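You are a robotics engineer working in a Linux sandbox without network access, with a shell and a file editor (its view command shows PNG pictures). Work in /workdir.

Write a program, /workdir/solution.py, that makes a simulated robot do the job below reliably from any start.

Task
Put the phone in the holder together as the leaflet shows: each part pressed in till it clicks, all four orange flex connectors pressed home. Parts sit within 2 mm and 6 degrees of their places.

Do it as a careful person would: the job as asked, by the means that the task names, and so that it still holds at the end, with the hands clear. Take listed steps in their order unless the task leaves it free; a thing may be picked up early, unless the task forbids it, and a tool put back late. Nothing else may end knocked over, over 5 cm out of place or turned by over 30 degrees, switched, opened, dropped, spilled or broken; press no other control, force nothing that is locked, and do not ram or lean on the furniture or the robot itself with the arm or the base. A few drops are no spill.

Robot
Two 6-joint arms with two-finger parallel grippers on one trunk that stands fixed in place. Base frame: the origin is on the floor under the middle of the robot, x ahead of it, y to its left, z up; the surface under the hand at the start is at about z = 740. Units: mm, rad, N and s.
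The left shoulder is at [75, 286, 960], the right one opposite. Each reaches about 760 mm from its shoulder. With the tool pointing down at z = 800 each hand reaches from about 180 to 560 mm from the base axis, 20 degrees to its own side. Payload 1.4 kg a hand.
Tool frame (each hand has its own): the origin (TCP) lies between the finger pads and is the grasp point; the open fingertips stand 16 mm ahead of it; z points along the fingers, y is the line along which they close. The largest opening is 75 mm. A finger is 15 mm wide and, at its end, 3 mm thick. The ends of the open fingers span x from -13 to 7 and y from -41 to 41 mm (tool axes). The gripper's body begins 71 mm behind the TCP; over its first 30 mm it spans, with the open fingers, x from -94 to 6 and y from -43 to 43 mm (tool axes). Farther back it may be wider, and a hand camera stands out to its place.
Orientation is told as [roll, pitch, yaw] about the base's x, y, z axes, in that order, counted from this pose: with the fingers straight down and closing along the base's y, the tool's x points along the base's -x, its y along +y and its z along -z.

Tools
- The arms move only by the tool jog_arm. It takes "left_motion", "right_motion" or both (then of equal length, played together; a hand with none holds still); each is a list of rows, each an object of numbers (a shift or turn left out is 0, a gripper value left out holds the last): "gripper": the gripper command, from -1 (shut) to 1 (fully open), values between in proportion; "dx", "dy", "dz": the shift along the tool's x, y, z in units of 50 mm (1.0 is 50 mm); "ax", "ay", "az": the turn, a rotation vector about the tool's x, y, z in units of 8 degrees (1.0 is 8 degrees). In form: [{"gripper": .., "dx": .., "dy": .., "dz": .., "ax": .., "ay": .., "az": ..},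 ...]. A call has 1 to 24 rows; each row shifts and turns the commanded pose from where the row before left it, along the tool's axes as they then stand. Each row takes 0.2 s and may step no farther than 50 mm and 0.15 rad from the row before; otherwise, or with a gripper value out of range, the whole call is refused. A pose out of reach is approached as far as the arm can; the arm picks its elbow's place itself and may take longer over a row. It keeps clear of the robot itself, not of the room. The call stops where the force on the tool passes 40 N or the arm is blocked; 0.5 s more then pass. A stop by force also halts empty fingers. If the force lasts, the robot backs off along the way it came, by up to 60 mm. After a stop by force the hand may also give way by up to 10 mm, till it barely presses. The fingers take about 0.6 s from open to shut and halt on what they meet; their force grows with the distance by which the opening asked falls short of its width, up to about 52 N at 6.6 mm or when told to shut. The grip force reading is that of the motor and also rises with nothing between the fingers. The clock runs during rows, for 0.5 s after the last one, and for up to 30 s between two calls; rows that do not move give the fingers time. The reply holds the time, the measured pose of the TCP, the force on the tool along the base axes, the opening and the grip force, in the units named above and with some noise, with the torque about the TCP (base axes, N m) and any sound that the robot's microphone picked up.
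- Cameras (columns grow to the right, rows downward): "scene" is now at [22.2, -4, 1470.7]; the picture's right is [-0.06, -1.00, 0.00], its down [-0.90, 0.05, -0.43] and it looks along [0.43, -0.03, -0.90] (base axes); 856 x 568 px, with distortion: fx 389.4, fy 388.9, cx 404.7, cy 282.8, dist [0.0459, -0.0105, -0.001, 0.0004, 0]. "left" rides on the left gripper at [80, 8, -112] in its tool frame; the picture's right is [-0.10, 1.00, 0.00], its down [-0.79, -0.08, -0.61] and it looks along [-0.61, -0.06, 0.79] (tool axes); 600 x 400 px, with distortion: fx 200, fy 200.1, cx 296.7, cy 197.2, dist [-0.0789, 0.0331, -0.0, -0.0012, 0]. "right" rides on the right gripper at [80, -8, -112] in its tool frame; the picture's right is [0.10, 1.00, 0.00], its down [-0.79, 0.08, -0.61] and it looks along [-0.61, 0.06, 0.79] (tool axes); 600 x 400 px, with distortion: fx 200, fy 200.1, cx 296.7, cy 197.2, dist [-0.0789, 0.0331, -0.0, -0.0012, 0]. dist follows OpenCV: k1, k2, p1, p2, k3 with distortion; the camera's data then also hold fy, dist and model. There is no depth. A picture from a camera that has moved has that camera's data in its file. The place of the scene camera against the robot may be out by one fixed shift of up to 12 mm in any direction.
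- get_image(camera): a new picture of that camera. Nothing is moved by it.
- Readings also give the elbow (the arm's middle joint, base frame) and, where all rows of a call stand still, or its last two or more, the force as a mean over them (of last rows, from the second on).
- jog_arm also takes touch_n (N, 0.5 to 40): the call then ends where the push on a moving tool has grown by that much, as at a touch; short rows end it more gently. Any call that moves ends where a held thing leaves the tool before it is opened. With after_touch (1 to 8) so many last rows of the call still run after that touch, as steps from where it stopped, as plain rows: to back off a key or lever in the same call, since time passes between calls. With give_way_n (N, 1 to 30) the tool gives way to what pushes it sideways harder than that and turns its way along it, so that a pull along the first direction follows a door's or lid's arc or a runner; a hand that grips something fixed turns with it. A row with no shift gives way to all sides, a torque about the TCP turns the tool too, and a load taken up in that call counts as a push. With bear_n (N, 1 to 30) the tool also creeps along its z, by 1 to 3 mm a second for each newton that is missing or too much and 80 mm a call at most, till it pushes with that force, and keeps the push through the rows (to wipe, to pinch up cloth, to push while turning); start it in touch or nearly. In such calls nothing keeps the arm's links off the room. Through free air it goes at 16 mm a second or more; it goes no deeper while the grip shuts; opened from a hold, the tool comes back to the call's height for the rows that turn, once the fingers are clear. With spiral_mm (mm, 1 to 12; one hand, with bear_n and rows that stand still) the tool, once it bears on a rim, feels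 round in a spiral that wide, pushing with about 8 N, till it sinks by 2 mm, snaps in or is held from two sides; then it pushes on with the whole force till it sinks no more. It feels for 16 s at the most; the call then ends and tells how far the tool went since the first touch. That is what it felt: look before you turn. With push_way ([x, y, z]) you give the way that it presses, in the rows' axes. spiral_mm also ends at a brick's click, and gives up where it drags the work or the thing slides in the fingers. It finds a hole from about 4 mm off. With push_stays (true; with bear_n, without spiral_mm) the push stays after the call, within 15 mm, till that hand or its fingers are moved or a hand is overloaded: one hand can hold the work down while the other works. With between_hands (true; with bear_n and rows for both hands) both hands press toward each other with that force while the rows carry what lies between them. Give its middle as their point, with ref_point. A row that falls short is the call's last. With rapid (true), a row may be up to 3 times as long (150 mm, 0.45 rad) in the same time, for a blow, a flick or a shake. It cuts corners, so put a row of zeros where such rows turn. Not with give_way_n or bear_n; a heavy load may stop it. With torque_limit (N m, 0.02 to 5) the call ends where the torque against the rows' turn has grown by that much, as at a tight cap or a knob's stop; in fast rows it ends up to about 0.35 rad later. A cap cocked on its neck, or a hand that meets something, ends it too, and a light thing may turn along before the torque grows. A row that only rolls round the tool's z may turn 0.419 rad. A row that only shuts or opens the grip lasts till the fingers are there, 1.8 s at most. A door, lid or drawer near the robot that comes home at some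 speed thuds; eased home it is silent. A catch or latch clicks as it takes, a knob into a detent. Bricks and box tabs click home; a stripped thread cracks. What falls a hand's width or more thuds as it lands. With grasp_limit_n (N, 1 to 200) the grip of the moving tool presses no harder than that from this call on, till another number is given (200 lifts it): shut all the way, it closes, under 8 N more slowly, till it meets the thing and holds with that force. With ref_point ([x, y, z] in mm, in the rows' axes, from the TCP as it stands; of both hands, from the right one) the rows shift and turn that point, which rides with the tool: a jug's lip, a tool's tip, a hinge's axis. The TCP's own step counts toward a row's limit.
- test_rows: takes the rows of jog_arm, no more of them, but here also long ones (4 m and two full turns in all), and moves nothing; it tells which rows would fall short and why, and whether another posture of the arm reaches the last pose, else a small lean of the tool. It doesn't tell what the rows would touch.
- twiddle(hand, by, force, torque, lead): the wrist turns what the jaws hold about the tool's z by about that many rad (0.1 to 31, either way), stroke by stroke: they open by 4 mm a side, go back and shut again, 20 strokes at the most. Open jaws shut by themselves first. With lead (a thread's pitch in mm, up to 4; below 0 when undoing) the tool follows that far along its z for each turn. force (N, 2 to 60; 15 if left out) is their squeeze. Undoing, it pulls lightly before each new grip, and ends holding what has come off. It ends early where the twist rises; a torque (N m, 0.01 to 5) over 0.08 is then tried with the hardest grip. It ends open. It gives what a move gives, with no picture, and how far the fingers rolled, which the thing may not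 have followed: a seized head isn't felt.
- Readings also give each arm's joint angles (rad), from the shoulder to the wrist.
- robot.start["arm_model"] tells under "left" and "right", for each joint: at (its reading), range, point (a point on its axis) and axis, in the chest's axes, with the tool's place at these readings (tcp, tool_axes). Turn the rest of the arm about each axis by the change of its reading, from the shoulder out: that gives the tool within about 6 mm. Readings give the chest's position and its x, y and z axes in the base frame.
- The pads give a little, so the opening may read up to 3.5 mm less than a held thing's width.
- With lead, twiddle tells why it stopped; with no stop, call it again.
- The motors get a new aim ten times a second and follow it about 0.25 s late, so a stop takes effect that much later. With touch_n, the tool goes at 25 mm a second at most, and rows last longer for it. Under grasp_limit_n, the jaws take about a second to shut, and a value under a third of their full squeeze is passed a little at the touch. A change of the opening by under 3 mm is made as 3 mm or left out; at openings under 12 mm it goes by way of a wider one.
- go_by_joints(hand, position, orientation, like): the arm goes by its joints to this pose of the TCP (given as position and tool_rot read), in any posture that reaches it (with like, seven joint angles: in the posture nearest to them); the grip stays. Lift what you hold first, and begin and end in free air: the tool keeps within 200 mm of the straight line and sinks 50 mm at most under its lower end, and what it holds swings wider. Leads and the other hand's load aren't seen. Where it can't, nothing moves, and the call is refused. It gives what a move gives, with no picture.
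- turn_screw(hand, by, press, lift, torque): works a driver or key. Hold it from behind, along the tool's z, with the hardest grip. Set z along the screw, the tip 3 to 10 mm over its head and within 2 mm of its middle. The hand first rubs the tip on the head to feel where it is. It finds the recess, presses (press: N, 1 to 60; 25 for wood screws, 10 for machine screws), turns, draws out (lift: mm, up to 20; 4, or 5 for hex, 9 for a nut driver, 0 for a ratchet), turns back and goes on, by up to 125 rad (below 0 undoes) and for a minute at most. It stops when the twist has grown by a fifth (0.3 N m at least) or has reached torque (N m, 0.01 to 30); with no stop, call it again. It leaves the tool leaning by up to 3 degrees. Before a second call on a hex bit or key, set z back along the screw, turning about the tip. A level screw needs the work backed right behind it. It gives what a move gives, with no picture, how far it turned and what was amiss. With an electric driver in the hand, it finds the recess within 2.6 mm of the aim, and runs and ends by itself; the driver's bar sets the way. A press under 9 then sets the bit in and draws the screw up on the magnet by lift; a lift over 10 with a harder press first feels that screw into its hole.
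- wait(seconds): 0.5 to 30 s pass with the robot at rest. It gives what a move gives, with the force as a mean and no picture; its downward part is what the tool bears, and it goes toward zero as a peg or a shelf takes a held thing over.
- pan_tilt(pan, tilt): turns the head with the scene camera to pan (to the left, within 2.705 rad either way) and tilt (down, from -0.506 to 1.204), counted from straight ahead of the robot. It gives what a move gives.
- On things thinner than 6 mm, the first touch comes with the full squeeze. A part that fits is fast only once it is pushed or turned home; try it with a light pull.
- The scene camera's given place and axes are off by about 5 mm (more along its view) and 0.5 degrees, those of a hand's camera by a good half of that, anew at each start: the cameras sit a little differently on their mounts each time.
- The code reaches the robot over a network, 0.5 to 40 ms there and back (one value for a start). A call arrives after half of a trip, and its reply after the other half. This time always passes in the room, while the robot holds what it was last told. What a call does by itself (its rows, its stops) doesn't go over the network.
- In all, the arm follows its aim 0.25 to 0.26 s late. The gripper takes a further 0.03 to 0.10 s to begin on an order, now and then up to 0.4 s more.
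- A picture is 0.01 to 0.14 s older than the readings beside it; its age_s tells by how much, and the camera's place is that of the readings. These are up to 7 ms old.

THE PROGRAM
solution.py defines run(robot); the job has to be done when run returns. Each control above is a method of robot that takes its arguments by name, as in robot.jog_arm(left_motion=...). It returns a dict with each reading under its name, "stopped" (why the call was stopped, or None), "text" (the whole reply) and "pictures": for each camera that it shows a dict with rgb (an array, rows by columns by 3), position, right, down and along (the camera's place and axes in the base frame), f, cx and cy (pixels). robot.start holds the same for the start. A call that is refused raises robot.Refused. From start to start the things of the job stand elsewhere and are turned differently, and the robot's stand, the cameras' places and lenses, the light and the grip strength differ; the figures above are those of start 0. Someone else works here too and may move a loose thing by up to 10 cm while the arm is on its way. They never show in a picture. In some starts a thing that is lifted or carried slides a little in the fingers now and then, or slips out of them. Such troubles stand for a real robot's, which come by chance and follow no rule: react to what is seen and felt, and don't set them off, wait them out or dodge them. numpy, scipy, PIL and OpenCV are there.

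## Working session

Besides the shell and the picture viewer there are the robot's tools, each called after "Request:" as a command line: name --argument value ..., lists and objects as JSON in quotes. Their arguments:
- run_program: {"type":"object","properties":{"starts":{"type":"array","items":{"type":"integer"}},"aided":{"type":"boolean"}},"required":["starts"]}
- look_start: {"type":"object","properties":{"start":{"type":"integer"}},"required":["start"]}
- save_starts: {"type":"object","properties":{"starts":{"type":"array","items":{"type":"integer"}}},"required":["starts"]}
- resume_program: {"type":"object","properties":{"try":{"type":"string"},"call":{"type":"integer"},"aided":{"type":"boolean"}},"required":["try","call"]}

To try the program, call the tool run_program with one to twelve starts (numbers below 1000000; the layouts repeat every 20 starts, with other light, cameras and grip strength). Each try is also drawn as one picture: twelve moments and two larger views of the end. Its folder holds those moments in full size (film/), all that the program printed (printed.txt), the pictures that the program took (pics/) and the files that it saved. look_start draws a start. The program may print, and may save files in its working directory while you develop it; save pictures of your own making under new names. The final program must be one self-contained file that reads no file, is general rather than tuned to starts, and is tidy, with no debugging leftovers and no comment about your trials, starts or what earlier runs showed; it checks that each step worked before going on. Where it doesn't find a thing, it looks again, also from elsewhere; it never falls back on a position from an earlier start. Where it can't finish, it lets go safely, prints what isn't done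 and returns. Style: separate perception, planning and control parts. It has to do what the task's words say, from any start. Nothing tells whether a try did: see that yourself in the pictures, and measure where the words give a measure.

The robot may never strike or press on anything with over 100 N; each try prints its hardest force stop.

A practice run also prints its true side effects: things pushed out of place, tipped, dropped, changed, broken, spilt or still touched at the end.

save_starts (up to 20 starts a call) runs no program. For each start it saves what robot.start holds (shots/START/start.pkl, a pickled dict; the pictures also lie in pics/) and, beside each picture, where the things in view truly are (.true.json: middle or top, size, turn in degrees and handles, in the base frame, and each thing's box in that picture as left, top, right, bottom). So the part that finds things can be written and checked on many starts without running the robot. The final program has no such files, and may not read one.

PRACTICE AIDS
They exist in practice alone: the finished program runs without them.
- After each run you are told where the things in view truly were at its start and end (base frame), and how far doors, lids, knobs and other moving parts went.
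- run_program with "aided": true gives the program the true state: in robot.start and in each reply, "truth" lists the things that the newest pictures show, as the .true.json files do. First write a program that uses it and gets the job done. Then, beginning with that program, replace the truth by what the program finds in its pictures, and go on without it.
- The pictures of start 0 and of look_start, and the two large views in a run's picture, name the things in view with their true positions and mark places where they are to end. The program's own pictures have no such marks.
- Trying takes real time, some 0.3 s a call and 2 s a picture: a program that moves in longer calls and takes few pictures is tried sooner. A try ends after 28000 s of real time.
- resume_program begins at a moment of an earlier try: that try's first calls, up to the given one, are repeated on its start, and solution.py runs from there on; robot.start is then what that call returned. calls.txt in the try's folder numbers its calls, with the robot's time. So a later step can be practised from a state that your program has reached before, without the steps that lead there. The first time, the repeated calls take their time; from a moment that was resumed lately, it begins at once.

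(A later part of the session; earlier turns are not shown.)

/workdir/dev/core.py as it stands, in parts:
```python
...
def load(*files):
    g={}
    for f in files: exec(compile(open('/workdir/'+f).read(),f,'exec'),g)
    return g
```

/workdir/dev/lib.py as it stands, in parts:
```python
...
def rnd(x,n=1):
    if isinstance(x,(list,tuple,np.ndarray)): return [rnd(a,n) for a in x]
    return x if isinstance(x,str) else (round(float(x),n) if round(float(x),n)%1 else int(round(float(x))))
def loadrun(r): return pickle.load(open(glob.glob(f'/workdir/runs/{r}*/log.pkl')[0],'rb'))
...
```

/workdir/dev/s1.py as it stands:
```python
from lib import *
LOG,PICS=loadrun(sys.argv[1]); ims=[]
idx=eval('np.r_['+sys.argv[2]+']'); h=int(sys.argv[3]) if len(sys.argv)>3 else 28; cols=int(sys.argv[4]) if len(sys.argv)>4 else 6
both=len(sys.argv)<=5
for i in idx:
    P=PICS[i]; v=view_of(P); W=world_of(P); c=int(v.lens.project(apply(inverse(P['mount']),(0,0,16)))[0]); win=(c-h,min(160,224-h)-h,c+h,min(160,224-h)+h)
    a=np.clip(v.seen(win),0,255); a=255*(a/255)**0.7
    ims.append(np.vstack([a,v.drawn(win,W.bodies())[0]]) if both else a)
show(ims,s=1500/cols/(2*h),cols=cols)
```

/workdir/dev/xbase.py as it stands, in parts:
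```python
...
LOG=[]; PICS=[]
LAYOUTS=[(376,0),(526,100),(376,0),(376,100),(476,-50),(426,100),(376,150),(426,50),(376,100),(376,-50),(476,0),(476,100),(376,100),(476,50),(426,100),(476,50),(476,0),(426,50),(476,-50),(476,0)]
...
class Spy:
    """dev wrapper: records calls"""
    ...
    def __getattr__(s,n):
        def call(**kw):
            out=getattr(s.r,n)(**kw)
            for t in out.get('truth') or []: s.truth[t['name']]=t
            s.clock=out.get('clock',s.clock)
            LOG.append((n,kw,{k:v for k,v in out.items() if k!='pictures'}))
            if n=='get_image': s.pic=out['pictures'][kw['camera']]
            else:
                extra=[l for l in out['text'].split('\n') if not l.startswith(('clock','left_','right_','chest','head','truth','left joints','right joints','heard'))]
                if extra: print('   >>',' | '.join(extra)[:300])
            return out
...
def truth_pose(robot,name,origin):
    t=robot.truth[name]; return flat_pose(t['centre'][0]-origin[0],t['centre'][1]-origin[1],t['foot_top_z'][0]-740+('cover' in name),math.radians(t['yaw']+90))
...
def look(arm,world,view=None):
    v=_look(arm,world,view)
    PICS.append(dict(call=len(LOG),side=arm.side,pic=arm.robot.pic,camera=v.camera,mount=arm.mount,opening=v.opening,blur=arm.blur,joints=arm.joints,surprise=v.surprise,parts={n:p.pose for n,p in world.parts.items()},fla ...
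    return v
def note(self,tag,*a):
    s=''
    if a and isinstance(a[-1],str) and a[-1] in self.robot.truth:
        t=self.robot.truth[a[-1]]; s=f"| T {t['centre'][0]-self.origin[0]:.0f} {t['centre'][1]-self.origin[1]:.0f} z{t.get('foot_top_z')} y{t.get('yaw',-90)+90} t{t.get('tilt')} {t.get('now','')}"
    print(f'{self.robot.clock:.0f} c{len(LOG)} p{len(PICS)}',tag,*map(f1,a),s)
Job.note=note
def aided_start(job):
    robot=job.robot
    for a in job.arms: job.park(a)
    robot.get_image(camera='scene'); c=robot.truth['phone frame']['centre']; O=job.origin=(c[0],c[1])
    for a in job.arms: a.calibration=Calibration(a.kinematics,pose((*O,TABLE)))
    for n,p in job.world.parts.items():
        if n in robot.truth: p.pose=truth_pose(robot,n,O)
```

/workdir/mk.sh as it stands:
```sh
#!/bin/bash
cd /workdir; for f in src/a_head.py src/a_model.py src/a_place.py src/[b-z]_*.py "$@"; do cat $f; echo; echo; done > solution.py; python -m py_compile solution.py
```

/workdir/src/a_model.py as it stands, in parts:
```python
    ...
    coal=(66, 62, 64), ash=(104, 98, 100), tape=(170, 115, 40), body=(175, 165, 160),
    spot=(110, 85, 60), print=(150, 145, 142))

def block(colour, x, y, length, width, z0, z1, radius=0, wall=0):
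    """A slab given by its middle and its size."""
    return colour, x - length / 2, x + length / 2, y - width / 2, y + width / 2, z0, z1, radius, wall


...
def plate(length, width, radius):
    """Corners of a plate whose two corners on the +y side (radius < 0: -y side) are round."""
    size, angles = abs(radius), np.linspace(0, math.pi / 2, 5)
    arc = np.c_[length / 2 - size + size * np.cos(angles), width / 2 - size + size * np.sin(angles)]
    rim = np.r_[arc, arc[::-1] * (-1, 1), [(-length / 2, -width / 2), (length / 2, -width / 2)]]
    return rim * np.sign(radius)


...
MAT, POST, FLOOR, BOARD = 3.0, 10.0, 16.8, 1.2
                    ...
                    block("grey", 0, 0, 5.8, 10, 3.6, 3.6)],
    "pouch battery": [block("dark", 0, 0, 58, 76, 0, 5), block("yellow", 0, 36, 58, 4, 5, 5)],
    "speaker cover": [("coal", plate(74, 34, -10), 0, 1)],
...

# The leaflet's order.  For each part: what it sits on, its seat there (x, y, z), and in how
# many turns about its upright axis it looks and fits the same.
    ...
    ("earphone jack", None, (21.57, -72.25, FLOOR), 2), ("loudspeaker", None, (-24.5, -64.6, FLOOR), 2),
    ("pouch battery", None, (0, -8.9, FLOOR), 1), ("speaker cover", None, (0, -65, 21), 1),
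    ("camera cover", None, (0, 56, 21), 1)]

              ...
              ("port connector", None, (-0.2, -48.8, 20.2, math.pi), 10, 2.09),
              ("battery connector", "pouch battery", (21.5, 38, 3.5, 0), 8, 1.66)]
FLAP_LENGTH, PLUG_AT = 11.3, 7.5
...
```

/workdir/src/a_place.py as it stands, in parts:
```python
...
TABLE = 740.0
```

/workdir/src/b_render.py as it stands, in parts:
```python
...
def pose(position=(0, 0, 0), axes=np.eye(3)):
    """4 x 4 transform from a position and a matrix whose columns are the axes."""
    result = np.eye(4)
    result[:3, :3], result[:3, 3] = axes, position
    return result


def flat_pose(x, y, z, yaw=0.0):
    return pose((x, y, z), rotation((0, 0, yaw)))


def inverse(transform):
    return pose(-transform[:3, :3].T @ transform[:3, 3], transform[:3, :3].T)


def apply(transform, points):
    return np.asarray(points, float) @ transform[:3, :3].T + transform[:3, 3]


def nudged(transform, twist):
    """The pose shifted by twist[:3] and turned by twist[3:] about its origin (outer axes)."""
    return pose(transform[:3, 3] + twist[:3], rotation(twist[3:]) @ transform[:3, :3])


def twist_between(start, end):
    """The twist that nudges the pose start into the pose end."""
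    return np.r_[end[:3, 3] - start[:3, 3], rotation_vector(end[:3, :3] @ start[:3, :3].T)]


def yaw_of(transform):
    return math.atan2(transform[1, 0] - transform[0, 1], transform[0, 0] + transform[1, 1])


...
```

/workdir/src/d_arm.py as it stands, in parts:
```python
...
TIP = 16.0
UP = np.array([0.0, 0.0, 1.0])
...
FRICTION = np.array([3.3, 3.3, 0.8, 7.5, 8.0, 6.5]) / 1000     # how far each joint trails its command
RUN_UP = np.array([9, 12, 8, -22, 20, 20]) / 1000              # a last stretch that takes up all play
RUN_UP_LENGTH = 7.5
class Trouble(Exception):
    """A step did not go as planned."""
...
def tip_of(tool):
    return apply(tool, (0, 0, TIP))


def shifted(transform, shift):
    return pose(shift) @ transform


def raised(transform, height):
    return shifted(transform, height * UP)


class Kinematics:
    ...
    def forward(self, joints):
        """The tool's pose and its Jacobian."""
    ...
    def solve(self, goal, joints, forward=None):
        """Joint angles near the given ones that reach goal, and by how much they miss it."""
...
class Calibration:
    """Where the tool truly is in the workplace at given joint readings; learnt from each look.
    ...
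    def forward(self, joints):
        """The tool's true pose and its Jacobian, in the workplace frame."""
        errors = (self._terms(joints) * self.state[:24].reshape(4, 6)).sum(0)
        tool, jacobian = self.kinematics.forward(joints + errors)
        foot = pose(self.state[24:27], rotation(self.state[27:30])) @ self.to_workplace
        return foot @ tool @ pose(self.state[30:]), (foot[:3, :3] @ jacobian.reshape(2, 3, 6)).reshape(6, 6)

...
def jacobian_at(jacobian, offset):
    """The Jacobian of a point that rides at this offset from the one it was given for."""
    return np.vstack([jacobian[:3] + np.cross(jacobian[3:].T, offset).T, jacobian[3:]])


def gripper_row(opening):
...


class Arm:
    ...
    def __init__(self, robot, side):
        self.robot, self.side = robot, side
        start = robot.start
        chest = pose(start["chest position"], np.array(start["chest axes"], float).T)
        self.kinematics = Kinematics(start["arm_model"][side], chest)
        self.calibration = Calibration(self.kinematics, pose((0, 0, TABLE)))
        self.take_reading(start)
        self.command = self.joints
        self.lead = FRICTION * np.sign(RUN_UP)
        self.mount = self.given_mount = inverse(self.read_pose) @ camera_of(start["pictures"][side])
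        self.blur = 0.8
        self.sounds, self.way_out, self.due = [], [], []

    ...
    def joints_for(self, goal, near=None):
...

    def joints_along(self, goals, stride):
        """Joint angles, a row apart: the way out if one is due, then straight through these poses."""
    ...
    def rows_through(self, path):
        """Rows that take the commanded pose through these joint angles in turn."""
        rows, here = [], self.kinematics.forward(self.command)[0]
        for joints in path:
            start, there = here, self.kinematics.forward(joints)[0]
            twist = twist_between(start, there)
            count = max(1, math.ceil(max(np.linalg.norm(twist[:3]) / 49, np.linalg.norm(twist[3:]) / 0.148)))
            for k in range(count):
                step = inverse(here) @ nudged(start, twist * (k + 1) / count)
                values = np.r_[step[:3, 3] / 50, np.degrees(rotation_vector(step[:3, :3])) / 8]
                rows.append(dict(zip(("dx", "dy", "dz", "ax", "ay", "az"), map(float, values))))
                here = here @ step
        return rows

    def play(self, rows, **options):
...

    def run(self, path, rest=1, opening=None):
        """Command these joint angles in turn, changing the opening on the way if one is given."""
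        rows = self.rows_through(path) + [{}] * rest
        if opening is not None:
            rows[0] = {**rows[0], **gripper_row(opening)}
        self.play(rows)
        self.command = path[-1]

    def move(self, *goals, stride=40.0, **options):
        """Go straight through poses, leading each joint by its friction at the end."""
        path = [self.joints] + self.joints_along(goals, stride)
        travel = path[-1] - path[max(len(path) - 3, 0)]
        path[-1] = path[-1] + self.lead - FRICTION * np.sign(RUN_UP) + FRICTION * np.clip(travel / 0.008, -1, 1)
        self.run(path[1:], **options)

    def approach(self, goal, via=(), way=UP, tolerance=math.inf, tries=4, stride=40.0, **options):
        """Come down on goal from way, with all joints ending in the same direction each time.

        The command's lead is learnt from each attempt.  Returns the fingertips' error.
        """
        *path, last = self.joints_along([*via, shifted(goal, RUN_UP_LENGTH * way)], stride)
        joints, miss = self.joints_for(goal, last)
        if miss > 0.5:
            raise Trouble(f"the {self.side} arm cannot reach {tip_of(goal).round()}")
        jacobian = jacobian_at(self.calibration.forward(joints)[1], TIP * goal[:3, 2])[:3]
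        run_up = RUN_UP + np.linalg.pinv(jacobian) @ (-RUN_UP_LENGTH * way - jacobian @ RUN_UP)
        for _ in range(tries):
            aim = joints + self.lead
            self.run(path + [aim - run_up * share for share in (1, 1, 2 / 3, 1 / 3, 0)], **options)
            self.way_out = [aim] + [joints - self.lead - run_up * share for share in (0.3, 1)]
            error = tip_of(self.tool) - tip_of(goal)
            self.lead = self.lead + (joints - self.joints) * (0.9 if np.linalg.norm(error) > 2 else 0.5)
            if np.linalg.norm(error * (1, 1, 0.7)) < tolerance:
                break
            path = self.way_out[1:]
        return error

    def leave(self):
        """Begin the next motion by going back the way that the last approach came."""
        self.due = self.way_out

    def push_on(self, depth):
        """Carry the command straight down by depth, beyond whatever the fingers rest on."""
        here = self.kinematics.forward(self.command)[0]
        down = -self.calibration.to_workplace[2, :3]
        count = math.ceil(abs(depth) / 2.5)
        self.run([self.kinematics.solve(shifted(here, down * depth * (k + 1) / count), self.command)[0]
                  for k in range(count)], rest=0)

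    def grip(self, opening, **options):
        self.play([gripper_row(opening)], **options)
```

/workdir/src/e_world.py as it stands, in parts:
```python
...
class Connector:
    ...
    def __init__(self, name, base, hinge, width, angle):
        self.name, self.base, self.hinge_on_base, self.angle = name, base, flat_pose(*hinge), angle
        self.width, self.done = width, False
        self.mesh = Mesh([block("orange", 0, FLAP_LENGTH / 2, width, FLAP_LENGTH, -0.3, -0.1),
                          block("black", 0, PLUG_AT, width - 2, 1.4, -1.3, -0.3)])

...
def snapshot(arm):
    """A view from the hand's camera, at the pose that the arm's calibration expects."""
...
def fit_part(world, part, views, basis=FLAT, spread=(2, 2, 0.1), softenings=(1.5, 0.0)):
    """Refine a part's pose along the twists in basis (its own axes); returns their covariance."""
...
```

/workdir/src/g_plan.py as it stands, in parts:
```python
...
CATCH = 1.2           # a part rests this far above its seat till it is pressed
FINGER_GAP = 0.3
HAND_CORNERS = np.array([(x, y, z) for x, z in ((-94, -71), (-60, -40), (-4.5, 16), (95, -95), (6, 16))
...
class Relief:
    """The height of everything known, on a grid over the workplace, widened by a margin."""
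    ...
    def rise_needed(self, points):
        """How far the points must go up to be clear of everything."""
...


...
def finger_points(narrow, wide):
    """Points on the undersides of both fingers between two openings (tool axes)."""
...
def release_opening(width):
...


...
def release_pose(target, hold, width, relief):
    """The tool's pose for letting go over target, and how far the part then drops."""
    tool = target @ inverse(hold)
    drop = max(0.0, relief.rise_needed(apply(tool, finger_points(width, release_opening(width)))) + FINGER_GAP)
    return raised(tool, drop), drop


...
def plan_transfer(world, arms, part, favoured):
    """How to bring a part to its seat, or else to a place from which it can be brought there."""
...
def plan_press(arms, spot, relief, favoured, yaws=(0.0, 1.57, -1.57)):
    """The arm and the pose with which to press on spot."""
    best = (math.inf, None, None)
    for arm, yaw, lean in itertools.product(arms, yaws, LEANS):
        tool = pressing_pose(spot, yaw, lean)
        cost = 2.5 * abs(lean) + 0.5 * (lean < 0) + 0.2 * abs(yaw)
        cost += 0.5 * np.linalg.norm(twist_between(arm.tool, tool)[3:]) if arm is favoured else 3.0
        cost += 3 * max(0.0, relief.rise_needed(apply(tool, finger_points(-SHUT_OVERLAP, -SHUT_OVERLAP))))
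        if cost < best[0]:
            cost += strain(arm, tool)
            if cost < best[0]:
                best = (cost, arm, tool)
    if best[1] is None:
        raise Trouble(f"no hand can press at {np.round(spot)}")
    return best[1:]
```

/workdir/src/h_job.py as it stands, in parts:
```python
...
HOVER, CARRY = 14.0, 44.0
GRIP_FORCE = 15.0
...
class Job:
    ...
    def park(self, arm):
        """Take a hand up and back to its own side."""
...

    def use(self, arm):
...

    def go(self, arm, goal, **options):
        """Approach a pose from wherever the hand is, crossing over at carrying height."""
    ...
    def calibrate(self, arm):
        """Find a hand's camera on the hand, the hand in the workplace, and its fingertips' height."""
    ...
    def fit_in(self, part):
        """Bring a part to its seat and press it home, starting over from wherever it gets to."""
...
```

```bash
cd /workdir && python - <<'E'
import re
p='src/d_arm.py'; s=open(p).read()
s=s.replace("""        self.command = self.joints
        self.lead = FRICTION * np.sign(RUN_UP)
""","""        self.command = self.joints
        self.sag = np.zeros(6)      # how far the joints hang behind their command, friction aside
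""")
a=s.index("    def run(self, path"); b=s.index("    def leave(self)")
s=s[:a]+'''    def run(self, path, rest=1, opening=None):
        """Lead the joints through these angles, changing the opening on the way if one is given."""
        path = [joints + self.sag for joints in path]
        rows = self.rows_through(path) + [{}] * rest
        if opening is not None:
            rows[0] = {**rows[0], **gripper_row(opening)}
        self.play(rows)
        self.command = path[-1]

    def with_friction(self, path):
        """The path with each joint led by its friction, the way that it is then moving."""
        led, before, lead = [], self.joints, self.command - self.sag - self.joints
        for joints in path:
            lead = np.clip(lead + joints - before, -FRICTION, FRICTION)
            led.append(joints + lead)
            before = joints
        return led

    def move(self, *goals, stride=40.0, **options):
        """Go straight through poses."""
        self.run(self.with_friction(self.joints_along(goals, stride)), **options)

    def approach(self, goal, via=(), tolerance=math.inf, tries=4, stride=40.0, **options):
        """Come down on goal through free air, all joints ending in the same direction each time.

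        The sag is learnt from each attempt.  Returns the fingertips' error.
        """
        *path, last = self.joints_along([*via, raised(goal, RUN_UP_LENGTH)], stride)
        joints, miss = self.joints_for(goal, last)
        if miss > 0.5:
            raise Trouble(f"the {self.side} arm cannot reach {tip_of(goal).round()}")
        jacobian = jacobian_at(self.calibration.forward(joints)[1], TIP * goal[:3, 2])[:3]
        run_up = RUN_UP + np.linalg.pinv(jacobian) @ (-RUN_UP_LENGTH * UP - jacobian @ RUN_UP)
        lead, path = FRICTION * np.sign(RUN_UP), self.with_friction(path)
        self.way_out = [joints - lead - run_up * share for share in (0.3, 1)]
        for _ in range(tries):
            self.run(path + [joints + lead - run_up * share for share in (1, 1, 2 / 3, 1 / 3, 0)], **options)
            error = tip_of(self.tool) - tip_of(goal)
            self.sag = self.sag + (joints - self.joints) * (0.9 if np.linalg.norm(error) > 2 else 0.5)
            if np.linalg.norm(error * (1, 1, 0.7)) < tolerance:
                break
            path = self.way_out
        return error

'''+s[b:]
a=s.index("    def push_on"); b=s.index("    def grip(")
s=s[:a]+'''    def push_on(self, depth):
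        """Carry the command straight down by depth, beyond whatever the fingers rest on."""
        here = self.kinematics.forward(self.command)[0]
        down = -self.calibration.to_workplace[2, :3]
        count = math.ceil(abs(depth) / 2.5)
        self.run([self.kinematics.solve(shifted(here, down * depth * (k + 1) / count), self.command)[0] - self.sag
                  for k in range(count)], rest=0)

'''+s[b:]
open(p,'w').write(s)
E
grep -n "way_out\|\.due\|\.lead" src/*.py
```

```text
src/d_arm.py:145:        self.sounds, self.way_out, self.due = [], [], []
src/d_arm.py:164:        path, self.due = [self.joints] + self.due, []
src/d_arm.py:235:        self.way_out = [joints - lead - run_up * share for share in (0.3, 1)]
src/d_arm.py:242:            path = self.way_out
src/d_arm.py:247:        self.due = self.way_out
src/h_job.py:191:        arm.way_out = [arm.command]
```

```bash
cd /workdir && python - <<'E'
p='src/d_arm.py'; s=open(p).read()
s=s.replace("lead = np.clip(lead + joints - before, -FRICTION, FRICTION)","lead = np.clip(lead + 5 * (joints - before), -FRICTION, FRICTION)")
s=s.replace("""        led, before, lead = [], self.joints, self.command - self.sag - self.joints
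""","""        led, before, lead = [], self.joints, np.zeros(6)
""")
s=s.replace("self.way_out = [joints - lead - run_up * share for share in (0.3, 1)]","self.way_out = [joints - run_up * share for share in (0.3, 1)]")
s=s.replace("            path = self.way_out\n","            path = self.with_friction(self.way_out)\n")
open(p,'w').write(s)

p='src/a_model.py'; s=open(p).read()
a=s.index('    "pouch battery": ['); b=s.index("# The leaflet's order.")
s=s[:a]+'''    "pouch battery": [block("dark", 0, 0, 58, 76, 0, 5), block("yellow", 0, 36, 55, 4, 5, 5),
                      block("print", 20, 16.75, 5, 31.5, 5, 5), block("faint", 10, 7.75, 3.5, 49.5, 5, 5),
                      block("print", -1.25, 9.25, 6.5, 46.5, 5, 5), block("faint", -18, 14.25, 15, 36.5, 5, 5),
                      block("label", -18.5, -22.75, 12, 22.5, 5, 5)],
    "speaker cover": [("coal", plate(74, 34, -10), 0, 1), block("ash", 8.5, 3.9, 30, 18.6, 1, 1),
                      block("tape", 31.8, 1.75, 3, 21.1, 1, 1), block("tape", -8.85, -13.3, 30.3, 3, 1, 1)],
    "camera cover": [("coal", plate(74, 52, 10).clip((x0, y0), (x1, y1)), 0, 1) for x0, x1, y0, y1 in (
        (-13, 37, -26, 26), (-37, -27, -26, 26), (-27, -13, 12, 26), (-27, -13, -26, -18.5))] + [
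        block("ash", 9.3, -4.05, 30.2, 35.5, 1, 1), block("tape", 32.65, -2, 3.3, 38, 1, 1),
        block("tape", -6.5, 21.8, 31, 3, 1, 1)]}

'''+s[b:]
s=s.replace("spot=(110, 85, 60), print=(150, 145, 142))","spot=(110, 85, 60), print=(135, 130, 127), faint=(85, 81, 80), label=(175, 170, 165),\n    tan=(205, 170, 125))")
s=s.replace("(0, -8.9, FLOOR)","(0, -8.5, FLOOR)").replace("(0, 56, 21)","(0, 56.7, 21)").replace("(21.5, 38, 3.5, 0)","(21.5, 38.5, 3, 0)")
open(p,'w').write(s)

p='src/e_world.py'; s=open(p).read()
s=s.replace("""                          block("black", 0, PLUG_AT""","""                          block("tan", 0, FLAP_LENGTH - 2.2, width - 0.5, 4.4, -0.1, 0.1),
                          block("black", 0, PLUG_AT""")
open(p,'w').write(s)

p='src/g_plan.py'; s=open(p).read()
s=s.replace("FINGER_GAP = 0.3","FINGER_GAP = 1.0      # the least room under a part or a finger when letting go")
s=s.replace("""    drop = max(0.0, relief.rise_needed(apply(tool, finger_points(width, release_opening(width)))) + FINGER_GAP)
    return raised(tool, drop), drop""","""    drop = max(0.0, relief.rise_needed(apply(tool, finger_points(width, release_opening(width)))))
    return raised(tool, drop + FINGER_GAP), drop""")
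s=s.replace("if arm is favoured else 3.0","if arm is favoured else 0.9").replace("0.5 * np.linalg.norm(twist_between(arm.tool, tool)[3:])","0.3 * np.linalg.norm(twist_between(arm.tool, tool)[3:])")
open(p,'w').write(s)
E
cat > dev/e12.py <<'E'
def flaptruth(job,tag):
    job.robot.get_image(camera='scene')
    T=LOG[-1][2]['truth']
    print('   flaps',tag,len(T),[(t['name'][:5],t.get('now')) for t in T if 'connector' in t['name']])
def aided_start(job):
    robot=job.robot
    for a in job.arms: job.park(a)
    robot.get_image(camera='scene')
    c=robot.truth['camera cover']['centre']; k=robot.truth['pouch battery']['centre']
    O=job.origin=min(LAYOUTS,key=lambda o:abs(o[0]+45-c[0])+abs(o[1]+275-c[1]))
    for a in job.arms: a.calibration=Calibration(a.kinematics,pose((*O,TABLE)))
    for n,p in job.world.parts.items():
        if n in robot.truth: p.pose=truth_pose(robot,n,O)
def search(self,part):
    self.park(self.active); self.robot.get_image(camera='scene'); part.pose=truth_pose(self.robot,part.name,self.origin)
def inspect(self,part,view):
    T=truth_pose(self.robot,part.name,self.origin)
    if np.linalg.norm(T[:3,3]-part.pose[:3,3])>3: part.pose=T; print('MOVED')
    fit_part(self.world,part,[view])
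Job.search=search; Job.inspect=inspect
OFFSET={}
_seat_targets=seat_targets
def seat_targets(part,at):
    if part.name in OFFSET:
        x,y,a=OFFSET[part.name]
        return [(raised(part.seat,CATCH)@flat_pose(x,y,0,math.radians(a)),0.0)]
    return _seat_targets(part,at)
def transfer(self, part):
    for _ in range(3):
        (arm, grasp, target, _), relief = plan_transfer(self.world, self.arms, part, self.active)
        hover = raised(part.pose @ inverse(grasp.hold), HOVER)
        self.go(arm, hover, opening=max(grasp.opening, 26))
        before = part.pose
        view = self.look(arm)
        self.inspect(part, view)
        if np.linalg.norm(twist_between(before, part.pose) * (1, 1, 1, 20, 20, 20)) < 5:
            break
    start = part.pose
    goal = start @ inverse(grasp.hold)
    error = arm.approach(raised(goal,1.5), tolerance=1.3, tries=3, opening=grasp.opening)
    arm.push_on(max(0.5,1.5+error[2]+0.4))
    hold = inverse(arm.tool) @ start
    e2=tip_of(arm.tool)-tip_of(goal)
    hold[1, 3] = 0
    hold[:3, :3] = grasp.hold[:3, :3]
    arm.grip(0, grasp_limit_n=GRIP_FORCE)
    e3=tip_of(arm.tool)-tip_of(goal)
    o1=arm.opening
    arm.play([{}])
    self.note("grip", part.name[:8], arm.side[0], error, e2, e3, o1, arm.opening, grasp.width, 'lean',float(np.arccos(-goal[2,2])))
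    arm.leave()
    if abs(arm.opening - grasp.width) > 2.5:
        arm.grip(grasp.opening)
        raise Trouble("missed")
    part.pose = None
    release, drop = release_pose(target, hold, grasp.width, relief)
    self.go(arm, raised(release, 6), stride=30)
    view = snapshot(arm)
    part.pose = arm.tool @ hold
    look(arm, self.world, view)
    n=len(LOG)
    error = arm.approach(release, tolerance=0.6)
    part.pose = arm.tool @ hold
    self.note("release", error, drop, len(LOG)-n)
    arm.grip(release_opening(grasp.width))
    arm.leave()
    arm.approach(raised(release, HOVER))
    if grasp.width < 26:
        arm.grip(30)
    before = part.pose = flat_pose(*part.pose[:2, 3], target[2, 3], yaw_of(part.pose))
    fit_part(self.world, part, [self.look(arm)])
    self.note("put", twist_between(target, before)[[0,1,5]] * (1, 1, 57), twist_between(part.seat, part.pose)[[0,1,5]] * (1, 1, 57), part.name)
Job.transfer=transfer
def plug_in(self, flap):
    hinge = flap.hinge
    relief = Relief([self.world.fixed])
    arm, tool = plan_press(self.arms, apply(hinge, (0, PLUG_AT, 0)), relief, self.active, (0.0,))
    along = hinge[:3, 1]
    behind = shifted(tool, -along * (PLUG_AT + 12) + 5 * UP)
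    self.use(arm)
    arm.grip(0)
    self.go(arm, raised(behind, HOVER))
    self.look(arm)
    arm.approach(behind, tolerance=1.2, tries=2)
    arm.move(shifted(tool, along * 4.5 + 5*UP), stride=6)
    self.note("swept", flap.name[:5], arm.side, tip_of(arm.tool) - tip_of(tool), 'lean',float(np.arccos(-tool[2,2])))
    flaptruth(self,'swept')
    e=arm.approach(raised(tool,2.5),tolerance=1.0,tries=3)
    self.note('over',e,arm.force)
    flaptruth(self,'over')
    arm.sounds.clear()
    for k in range(8):
        arm.push_on(2.5)
        self.note('  push',tip_of(arm.tool) - tip_of(tool),arm.force[2],arm.sounds)
        if k in (0,1,2,3,5): flaptruth(self,k)
        if arm.force[2]>28: break
    arm.leave()
    arm.approach(raised(tool, HOVER))
    arm.grip(40)
    flap.angle, flap.done = 0.0, True
    self.look(arm)
    flaptruth(self,'after')
Job.plug_in=plug_in
def run(robot):
    robot=Spy(robot)
    try:
        job=Job(robot); aided_start(job)
        for a in job.arms[::-1]: job.calibrate(a)
        P=job.world.parts; C=list(job.world.connectors.values())
        if job.origin==(376,0):
            for n in ('logic board','port board'): job.fit_in(P[n])
            robot.pan_tilt(pan=0,tilt=0.54)
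            for c in C[:3]: job.plug_in(c)
            job.fit_in(P['pouch battery']); job.plug_in(C[3])
            for n in ('speaker cover','camera cover'): job.fit_in(P[n])
        else:
            OFFSET.update({'light sensor':(1.5,0,180),'selfie camera':(0,0,100),'earpiece':(2.2,0,0),'logic board':(-1.8,-1.5,0),'tin shield':(0,0,9),'copper shield':(1.3,1.3,180),'wide-angle camera':(2.5,0,90),'main camera':(-1.2,0,-85),'port board':(0,1.8,4),'vibration motor':(0,0,50),'earphone jack':(0,2.0,180),'loudspeaker':(1.8,0,180)})
            for n in OFFSET: job.fit_in(P[n])
    finally:
        pickle.dump((LOG,PICS),open('log.pkl','wb'))
E
sed -i 's/^def aided_start/def aided_start0/' dev/xbase.py; ./mk.sh dev/xbase.py dev/e12.py; python - <<'E'
import json
for k in (0,3,6):
    d=json.load(open(f'/workdir/shots/{k}/pics/000_scene.true.json'))
    print(k,[t['centre'] for t in d['things'] if t['name']=='camera cover'])
E
```

```text
0 [[423.0, 274.0, 750.0]]
3 [[420.0, 375.0, 750.0]]
6 [[434.0, 425.0, 750.0]]
```

Request:
run_program --starts '[0,3]' --aided true

```text
start 0: the program crashed; ended at 35 s after 30 calls; force stops 0; side effects: none; picture: runs/014_start0/film.png
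truly, at the start (base frame, mm): earpiece middle [257.0, 204.0, 745.0], turned -101.0 degrees; light sensor middle [261.0, 275.0, 752.0], turned -85.0 degrees; logic board middle [421.0, 174.0, 751.0], turned -96.0 degrees; copper shield middle [356.0, 181.0, 744.0], turned -82.0 degrees; tin shield middle [291.0, 254.0, 744.0], turned -88.0 degrees; main camera middle [327.0, 268.0, 745.0], turned -74.0 degrees; wide-angle camera middle [364.0, 225.0, 752.0], turned -95.0 degrees; port board middle [264.0, -165.0, 752.0], turned -79.0 degrees; brass shield middle [316.0, -283.0, 744.0], turned -73.0 degrees; vibration motor middle [264.0, -287.0, 752.0], turned -90.0 degrees; loudspeaker middle [355.0, -206.0, 745.0], turned -116.0 degrees; earphone jack middle [279.0, -236.0, 745.0], turned -69.0 degrees; pouch battery middle [418.0, -183.0, 752.0], turned -87.0 degrees; camera cover middle [423.0, 274.0, 750.0], turned -91.0 degrees; speaker cover middle [418.0, -287.0, 750.0], turned -94.0 degrees; port connector middle [376.0, -45.0, 766.0], turned to 120.0 degrees (shut 0.0, open 125.0)
truly, at the end (base frame, mm): selfie camera middle [316.0, 164.0, 752.0], turned -90.0 degrees; earpiece middle [257.0, 204.0, 745.0], turned -101.0 degrees; light sensor middle [261.0, 275.0, 752.0], turned -85.0 degrees; logic board middle [421.0, 174.0, 751.0], turned -96.0 degrees; copper shield middle [356.0, 181.0, 744.0], turned -82.0 degrees; tin shield middle [291.0, 254.0, 744.0], turned -88.0 degrees; main camera middle [327.0, 268.0, 745.0], turned -74.0 degrees; wide-angle camera middle [364.0, 225.0, 752.0], turned -95.0 degrees; port board middle [264.0, -165.0, 752.0], turned -79.0 degrees; brass shield middle [316.0, -283.0, 744.0], turned -73.0 degrees;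 vibration motor middle [264.0, -287.0, 752.0], turned -90.0 degrees; loudspeaker middle [355.0, -206.0, 745.0], turned -116.0 degrees; earphone jack middle [279.0, -236.0, 745.0], turned -69.0 degrees; pouch battery middle [418.0, -183.0, 752.0], turned -87.0 degrees; camera cover middle [423.0, 274.0, 750.0], turned -91.0 degrees; speaker cover middle [418.0, -287.0, 750.0], turned -94.0 degrees
truly, parts that move: port connector turns from 0 (shut) to 125 (open) degrees: 120 at the start, 120 to 120 on the way, 120 at the end
18 c16 p5 touch right 1.0 [-0.9 -3.1 15.0] [0.9 -0.3 2.2 0.8 -1.3 -0.4] 0.6 
35 c30 p10 touch left 1.6 [-1.5 3.2 13.9] [0.4 2.6 1.3 -0.5 -1.2 0.1] 1.0 
Traceback (most recent call last):
  File "solution.py", line 1528, in run
    for n in ('logic board','port board'): job.fit_in(P[n])
                                           ~~~~~~~~~~^^^^^^
  File "solution.py", line 1250, in fit_in
    self.transfer(part)
    ~~~~~~~~~~~~~^^^^^^
  File "solution.py", line 1449, in transfer
    self.go(arm, hover, opening=max(grasp.opening, 26))
    ~~~~~~~^^^^^^^^^^^^^^^^^^^^^^^^^^^^^^^^^^^^^^^^^^^^
  File "solution.py", line 1206, in go
    return arm.approach(goal, via, **options)
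           ~~~~~~~~~~~~^^^^^^^^^^^^^^^^^^^^^^
  File "solution.py", line 799, in approach
    self.run(path + [joints + lead - run_up * share for share in (1, 1, 2 / 3, 1 / 3, 0)], **options)
    ~~~~~~~~^^^^^^^^^^^^^^^^^^^^^^^^^^^^^^^^^^^^^^^^^^^^^^^^^^^^^^^^^^^^^^^^^^^^^^^^^^^^^^^^^^^^^^^^^
  File "solution.py", line 766, in run
    rows = self.rows_through(path) + [{}] * rest
           ~~~~~~~~~~~~~~~~~^^^^^^
  File "solution.py", line 748, in rows_through
    values = np.r_[step[:3, 3] / 50, np.degrees(rotation_vector(step[:3, :3])) / 8]
                                                ~~~~~~~~~~~~~~~^^^^^^^^^^^^^^
  File "solution.py", line 181, in rotation_vector
    return Rotation.from_matrix(matrix).as_rotvec()
           ~~~~~~~~~~~~~~~~~~~~^^^^^^^^
  File "scipy/spatial/transform/_rotation.pyx", line 1143, in scipy.spatial.transform._rotation.Rotation.from_matrix
ValueError: Non-positive determinant (left-handed or null coordinate frame) in rotation matrix 0: [[ 8.28853368e+26 -6.44285153e+24 -6.26049573e+23]
 [-6.37527751e+24  8.06582016e+26 -1.57098124e+25]
 [-6.27271584e+23 -1.57097738e+25  3.06660936e+23]].

start 3: the program crashed; ended at 239 s after 169 calls; force stops 1, the hardest at 40 N; side effects: none; picture: runs/014_start3/film.png
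truly, at the start (base frame, mm): selfie camera middle [261.0, 255.0, 752.0], turned -82.0 degrees; earpiece middle [259.0, 287.0, 745.0], turned -76.0 degrees; light sensor middle [261.0, 375.0, 752.0], turned -85.0 degrees; logic board middle [417.0, 270.0, 751.0], turned -99.0 degrees; copper shield middle [308.0, 277.0, 744.0], turned -71.0 degrees; tin shield middle [311.0, 376.0, 744.0], turned -83.0 degrees; main camera middle [447.0, 322.0, 745.0], turned -83.0 degrees; wide-angle camera middle [364.0, 325.0, 752.0], turned -95.0 degrees; port board middle [270.0, -64.0, 752.0], turned -84.0 degrees; brass shield middle [310.0, -93.0, 744.0], turned -119.0 degrees; vibration motor middle [264.0, -187.0, 752.0], turned -90.0 degrees; loudspeaker middle [356.0, -104.0, 745.0], turned -92.0 degrees; earphone jack middle [267.0, -114.0, 745.0], turned -79.0 degrees; pouch battery middle [418.0, -83.0, 752.0], turned -87.0 degrees; camera cover middle [420.0, 375.0, 750.0], turned -84.0 degrees; speaker cover middle [332.0, -188.0, 744.0], turned -95.0 degrees
truly, at the end (base frame, mm): selfie camera middle [376.0, 176.0, 759.0], turned 9.0 degrees; earpiece middle [396.0, 176.0, 759.0], turned -90.0 degrees; light sensor middle [365.0, 177.0, 760.0], turned 90.0 degrees; logic board middle [376.0, 152.0, 758.0], turned -90.0 degrees; copper shield middle [308.0, 277.0, 744.0], turned -71.0 degrees; tin shield middle [399.0, 157.0, 761.0], turned -82.0 degrees; main camera middle [447.0, 322.0, 745.0], turned -83.0 degrees; wide-angle camera middle [364.0, 325.0, 752.0], turned -95.0 degrees; port board middle [270.0, -64.0, 752.0], turned -84.0 degrees; brass shield middle [310.0, -93.0, 744.0], turned -119.0 degrees; vibration motor middle [264.0, -187.0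, 752.0], turned -90.0 degrees; loudspeaker middle [356.0, -104.0, 745.0], turned -92.0 degrees; earphone jack middle [267.0, -114.0, 745.0], turned -79.0 degrees; pouch battery middle [418.0, -83.0, 752.0], turned -87.0 degrees; camera cover middle [420.0, 375.0, 750.0], turned -84.0 degrees; speaker cover middle [332.0, -188.0, 744.0], turned -95.0 degrees
e hardest at 40 N
   >> stops so far: 1, the hardest at 40 N
   >> stops so far: 1, the hardest at 40 N
   >> stops so far: 1, the hardest at 40 N
   >> stops so far: 1, the hardest at 40 N
   >> stops so far: 1, the hardest at 40 N
   >> stops so far: 1, the hardest at 40 N
   >> stops so far: 1, the hardest at 40 N
   >> stops so far: 1, the hardest at 40 N
   >> stops so far: 1, the hardest at 40 N
   >> stops so far: 1, the hardest at 40 N
236 c166 p30 pressed 22.0 [-1.4 -3.9 30.4] [] 
   >> stops so far: 1, the hardest at 40 N
   >> stops so far: 1, the hardest at 40 N
239 c169 p31 seated [1.4 -2.8 0 0 0 6.8] tin shield | T 23 57 z[760.0, 762.0] y8.0 t0 
Traceback (most recent call last):
  File "solution.py", line 1535, in run
    for n in OFFSET: job.fit_in(P[n])
                     ~~~~~~~~~~^^^^^^
  File "solution.py", line 1250, in fit_in
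    self.transfer(part)
    ~~~~~~~~~~~~~^^^^^^
  File "solution.py", line 1449, in transfer
    self.go(arm, hover, opening=max(grasp.opening, 26))
    ~~~~~~~^^^^^^^^^^^^^^^^^^^^^^^^^^^^^^^^^^^^^^^^^^^^
  File "solution.py", line 1206, in go
    return arm.approach(goal, via, **options)
           ~~~~~~~~~~~~^^^^^^^^^^^^^^^^^^^^^^
  File "solution.py", line 799, in approach
    self.run(path + [joints + lead - run_up * share for share in (1, 1, 2 / 3, 1 / 3, 0)], **options)
    ~~~~~~~~^^^^^^^^^^^^^^^^^^^^^^^^^^^^^^^^^^^^^^^^^^^^^^^^^^^^^^^^^^^^^^^^^^^^^^^^^^^^^^^^^^^^^^^^^
  File "solution.py", line 766, in run
    rows = self.rows_through(path) + [{}] * rest
           ~~~~~~~~~~~~~~~~~^^^^^^
  File "solution.py", line 748, in rows_through
    values = np.r_[step[:3, 3] / 50, np.degrees(rotation_vector(step[:3, :3])) / 8]
                                                ~~~~~~~~~~~~~~~^^^^^^^^^^^^^^
  File "solution.py", line 181, in rotation_vector
    return Rotation.from_matrix(matrix).as_rotvec()
           ~~~~~~~~~~~~~~~~~~~~^^^^^^^^
  File "scipy/spatial/transform/_rotation.pyx", line 1143, in scipy.spatial.transform._rotation.Rotation.from_matrix
ValueError: Non-positive determinant (left-handed or null coordinate frame) in rotation matrix 0: [[4.38540082e+15 3.09089816e+15 9.48839250e+13]
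 [3.09089794e+15 2.17851255e+15 6.68756494e+13]
 [9.48839115e+13 6.68756446e+13 2.05293844e+12]].
```

```bash
cd /workdir && python - <<'E'
p='src/d_arm.py'; s=open(p).read()
s=s.replace("""                step = inverse(here) @ nudged(start, twist * (k + 1) / count)
""","""                before, here = here, nudged(start, twist * (k + 1) / count)
                step = inverse(before) @ here
""").replace("                here = here @ step\n","")
open(p,'w').write(s)
p='dev/xbase.py'; s=open(p).read()
s=s.replace("'right joints','heard'","'right joints','heard','stops so far'")
open(p,'w').write(s)
E
grep -v "stops so far" runs/014_start3/printed.txt | head -50 | cut -c1-250; cd dev; python s1.py 014_start3 "10:31" 30 7 x
```

```text
19 c16 p5 touch right 1.5 [-1.9 -4.2 12.6] [4.7 -3.7 -2.6 0.6 -1.7 -0.5] 0.7 
36 c30 p10 touch left 1.7 [1.1 2 20.8] [-0.3 0.3 4.6 -0.1 -1.5 0.0] 0.9 
48 c37 p11 grip light se l [0.2 0 0.2] [0.5 0.1 -0.3] [-0.4 0.3 -0.9] 8.4 8.4 9.0 lean 0.0 
65 c44 p12 release [0.1 -0.3 -0.3] 1.2 4 
69 c48 p13 put [0.1 -0.3 -0.2] [2.2 0.4 177.6] light sensor | T -16 77 z[758.0, 764.0] y181.0 t24 
82 c60 p13 pressed 21.3 [-1.5 -3.5 30.8] [] 
86 c63 p14 seated [7.8 0.6 0 0 0 -175.6] light sensor | T -11 77 z[757.0, 762.0] y179.0 t13 
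97 c70 p15 grip selfie c l [-0.3 -1.2 -0.5] [0.1 -0.5 -0.3] [0.1 0.3 -1.2] 5.3 5.3 6.0 lean 0.0 
104 c73 p16 release [-0.1 -0.5 -0.1] 1.6 1 
108 c77 p17 put [-0.1 -0.5 0.1] [0.2 0.5 104.2] selfie camera | T 0 76 z[758.0, 761.0] y100.0 t0 
116 c83 p17 pressed 11.8 [0.1 0.9 19.1] ['snap'] 
119 c86 p18 seated [0.4 0.2 0 0 0 107.3] selfie camera | T 0 76 z[757.0, 760.0] y99.0 t0 
128 c92 p19 grip earpiece l [-0.5 0.7 0.4] [-0.4 0.4 0.1] [-0.4 -0.5 -0.6] 5.3 5.3 6.0 lean 0.0 
140 c98 p20 release [-1.1 -0.6 -0.5] 0.8 4 
144 c102 p21 put [-1.1 -0.6 -0.1] [0.2 -0.1 -1.4] earpiece | T 20 75 z[758.0, 762.0] y0.0 t0 
150 c106 p21 pressed 7.7 [-1.1 0.4 10.4] ['snap'] 
153 c109 p22 seated [-0.1 0 0 0 0 -0.6] earpiece | T 20 75 z[757.0, 760.0] y0.0 t0 
165 c116 p23 grip logic bo l [-0.6 0.4 -0.8] [-0.1 0.1 0.5] [1 0.4 -0.2] 57.4 57.4 58.0 lean 0.0 
175 c121 p24 release [-0.1 -0.6 -0.1] 2.2 3 
178 c124 p25 put [-0.1 -0.6 -0.2] [0.1 0.4 -0.1] logic board | T 0 52 z[758.0, 760.0] y0.0 t0 
188 c130 p25 pressed 12.3 [-3.6 0.2 20.6] ['snap'] 
191 c133 p26 seated [-0.2 0.1 0 0 0 -0.4] logic board | T 0 52 z[757.0, 759.0] y0.0 t0 
202 c139 p27 trouble tin shield the left arm stopped: stopped in row 2 (left hand): the force on the tool passed its limit at 40 N (the readings are from after the stop); the commanded pose is now the measured one 
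211 c146 p28 grip tin shie l [1 -0.6 -0.4] [1.5 -0.3 0.9] [1.5 0.9 -0.1] 9.1 9.1 10.0 lean 0.0 
219 c150 p29 release [-0.3 -0.1 -0.5] 0.0 2 
223 c154 p30 put [-0.3 -0.1 0.1] [1.3 -2.8 7.6] tin shield | T 23 56 z[758.0, 762.0] y9.0 t5 
236 c166 p30 pressed 22.0 [-1.4 -3.9 30.4] [] 
239 c169 p31 seated [1.4 -2.8 0 0 0 6.8] tin shield | T 23 57 z[760.0, 762.0] y8.0 t0 
Traceback (most recent call last):
  File "solution.py", line 1535, in run
    for n in OFFSET: job.fit_in(P[n])
                     ~~~~~~~~~~^^^^^^
  File "solution.py", line 1250, in fit_in
    self.transfer(part)
    ~~~~~~~~~~~~~^^^^^^
  File "solution.py", line 1449, in transfer
    self.go(arm, hover, opening=max(grasp.opening, 26))
    ~~~~~~~^^^^^^^^^^^^^^^^^^^^^^^^^^^^^^^^^^^^^^^^^^^^
  File "solution.py", line 1206, in go
    return arm.approach(goal, via, **options)
           ~~~~~~~~~~~~^^^^^^^^^^^^^^^^^^^^^^
  File "solution.py", line 799, in approach
    self.run(path + [joints + lead - run_up * share for share in (1, 1, 2 / 3, 1 / 3, 0)], **options)
    ~~~~~~~~^^^^^^^^^^^^^^^^^^^^^^^^^^^^^^^^^^^^^^^^^^^^^^^^^^^^^^^^^^^^^^^^^^^^^^^^^^^^^^^^^^^^^^^^^
  File "solution.py", line 766, in run
    rows = self.rows_through(path) + [{}] * rest
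```

View /tmp/a.png

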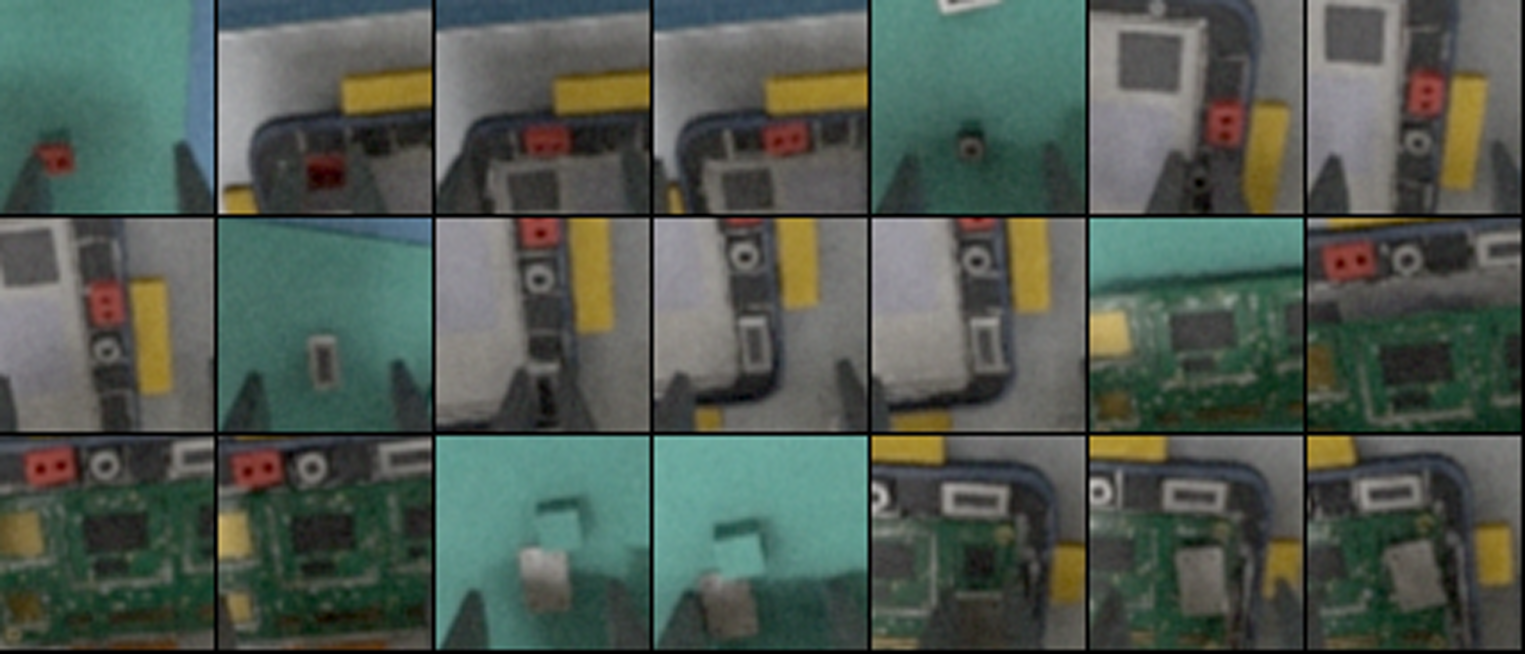

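```bash
cd /workdir/dev && cat > lg.py <<'E'
from lib import *
LOG,PICS=loadrun(sys.argv[1]); s=sys.argv[3] if len(sys.argv)>3 else 'left'
for i in eval('np.r_['+sys.argv[2]+']'):
    n,k,o=LOG[i-1]
    if n!='jog_arm': print(i,n); continue
    r=k.get(s+'_motion') or []
    print(i,round(o['clock'],1),len(r),[x.get('gripper') and round((x['gripper']+1)*37.5,1) for x in r if 'gripper' in x],o[s+'_position'],rnd(np.degrees(o[s+'_tool_rot'])),o[s+'_force'],o[s+'_gripper_width'],o[s+'_gripper_force'],o.get('heard') or '',(o['stopped'] or '')[:40])
E
python lg.py 014_start3 "32:48,94:101,118:123,134:146"
```

```text
32 get_image
33 43.5 6 [18.0] [267.3, 369.8, 769.6] [4.7, 1.9, 98.9] [-4.4, -0.4, 1.9] 17.1 0.1  
34 45.6 8 [18.0] [268.5, 370.5, 769.1] [4.2, 1.8, 99.1] [-0.6, -0.1, 1.8] 17.1 0.0  
35 46.4 1 [] [268.8, 370.6, 767.1] [4.2, 1.8, 99.1] [-0.6, -0.1, 2.6] 17.1 0.2  
36 47.5 1 [0.0] [267.9, 370.8, 766.5] [4.4, 1.6, 99.1] [-4.0, -1.1, 2.2] 8.4 11.0  
37 48.2 1 [] [268.0, 370.8, 766.5] [4.4, 1.6, 99.1] [-3.3, -0.6, 2.2] 8.4 10.9  
38 53.6 24 [] [328.4, 227.4, 799.4] [-3.2, 3.9, -42.5] [-4.3, 1.1, 0.9] 8.4 10.7  
39 56.7 13 [] [354.1, 189.7, 786.4] [-4.9, 1, -86.2] [-0.3, -0.4, 3.5] 8.4 10.2  
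40 get_image
41 58.5 6 [] [355.3, 189.3, 775.9] [-5.3, 0.3, -85.9] [0.0, 0.5, 2.2] 8.4 10.9  
42 60.7 8 [] [354.9, 188.6, 774.7] [-5.3, 0.4, -86.2] [-4.8, 2.7, 3.3] 8.4 11.1  
43 62.8 8 [] [356.0, 188.4, 775.3] [-5.3, 0.5, -86.2] [0.2, 0.3, 3.1] 8.4 10.5  
44 64.9 8 [] [355.6, 188.8, 774.6] [-5.1, 0.4, -85.8] [0.3, 0.7, 2.4] 8.4 10.5  
45 65.8 1 [13.0] [355.3, 189.0, 774.3] [-5.1, 0.8, -85.7] [-4.4, 2.3, 1.4] 13.3 0.2  
46 68.0 8 [] [354.9, 189.2, 788.6] [-5.6, 0.9, -85.5] [-4.1, 3.1, 1.4] 13.3 0.1  
47 68.9 1 [30.0] [355.9, 189.7, 788.5] [-5.5, 0.9, -85.4] [-1.9, 0.4, 1.4] 30.4 0.1  
94 get_image
95 133.4 6 [] [396.9, 179.1, 777.0] [0.4, 4.6, 4.3] [-5.6, 2.4, 2.6] 5.3 16.9  
96 135.5 8 [] [397.3, 179.6, 777.3] [0.4, 4.4, 4.1] [-2.7, 0.7, 2.6] 5.3 17.1  
97 137.7 8 [] [398.4, 180.5, 777.7] [0.3, 4.5, 4.2] [-0.2, 0.2, 3.8] 5.3 17.0  
98 139.8 8 [] [396.2, 179.8, 777.1] [0.7, 5.1, 4.3] [-6.9, 1.6, 3.1] 5.3 17.4  
99 140.7 1 [13.0] [396.7, 179.8, 777.2] [0.6, 5.1, 4.5] [2.7, 0.3, 3.2] 12.5 0.1  
100 142.8 8 [] [398.2, 181.0, 791.1] [0.6, 4.6, 4.5] [-1.8, 1.5, 2.4] 12.5 0.1  
118 get_image
119 170.8 6 [] [369.7, 163.0, 775.7] [-5.2, 0.8, -85.5] [-0.1, 1.7, 2.8] 57.4 10.4  
120 172.9 8 [] [370.2, 162.2, 775.6] [-4.9, 0.5, -85.7] [-1.0, 2.0, 1.3] 57.4 10.6  
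121 175.0 8 [] [370.6, 162.0, 775.3] [-4.7, 0.7, -85.8] [-0.1, 0.6, 2.1] 57.4 10.6  
122 175.7 1 [62.0] [371.0, 162.4, 774.9] [-4.8, 0.8, -85.7] [-2.7, 1.8, 2.3] 62.3 0.2  
134 194.7 15 [26.0] [307.5, 376.7, 769.7] [-5.5, -0.7, -78.6] [0.0, 1.9, 1.9] 25.1 0.0  
135 get_image
136 196.7 6 [19.0] [305.0, 381.4, 762.7] [-6, -0.4, -80.1] [-3.5, -5.3, 23.8] 18.6 0.0  
137 198.8 8 [19.0] [302.9, 381.0, 759.5] [-5.9, -0.8, -80.2] [-2.5, -4.1, 30.4] 18.6 0.1  
138 200.9 8 [19.0] [303.3, 380.8, 759.2] [-5.7, -0.7, -80.3] [-5.6, -5.3, 30.9] 18.6 0.0  
139 202.1 2 [] [306.3, 380.1, 755.9] [-4.7, -1.1, -80.2] [-2.9, -2.5, 6.5] 19.0 0.0  stopped in row 2 (left hand): the force 
140 203.8 6 [26.0] [313.7, 375.7, 757.2] [-3, -3.9, -80.1] [0.2, 1.6, 2.2] 25.8 0.1  
141 get_image
142 205.8 6 [19.0] [308.1, 375.5, 756.4] [-4.9, -2.8, -84] [-0.8, 0.0, 3.8] 20.1 0.1  
143 207.9 8 [19.0] [309.5, 376.9, 757.4] [-5, -2.3, -85.3] [-2.4, 0.4, 2.5] 20.1 0.0  
144 208.6 1 [] [309.9, 377.2, 757.1] [-4.8, -2.3, -85.2] [-0.2, 0.6, 2.7] 20.1 0.0  
145 210.1 1 [0.0] [309.8, 378.3, 756.1] [-4.7, -2.2, -84.9] [2.5, 1.0, -0.2] 9.1 16.6  
```

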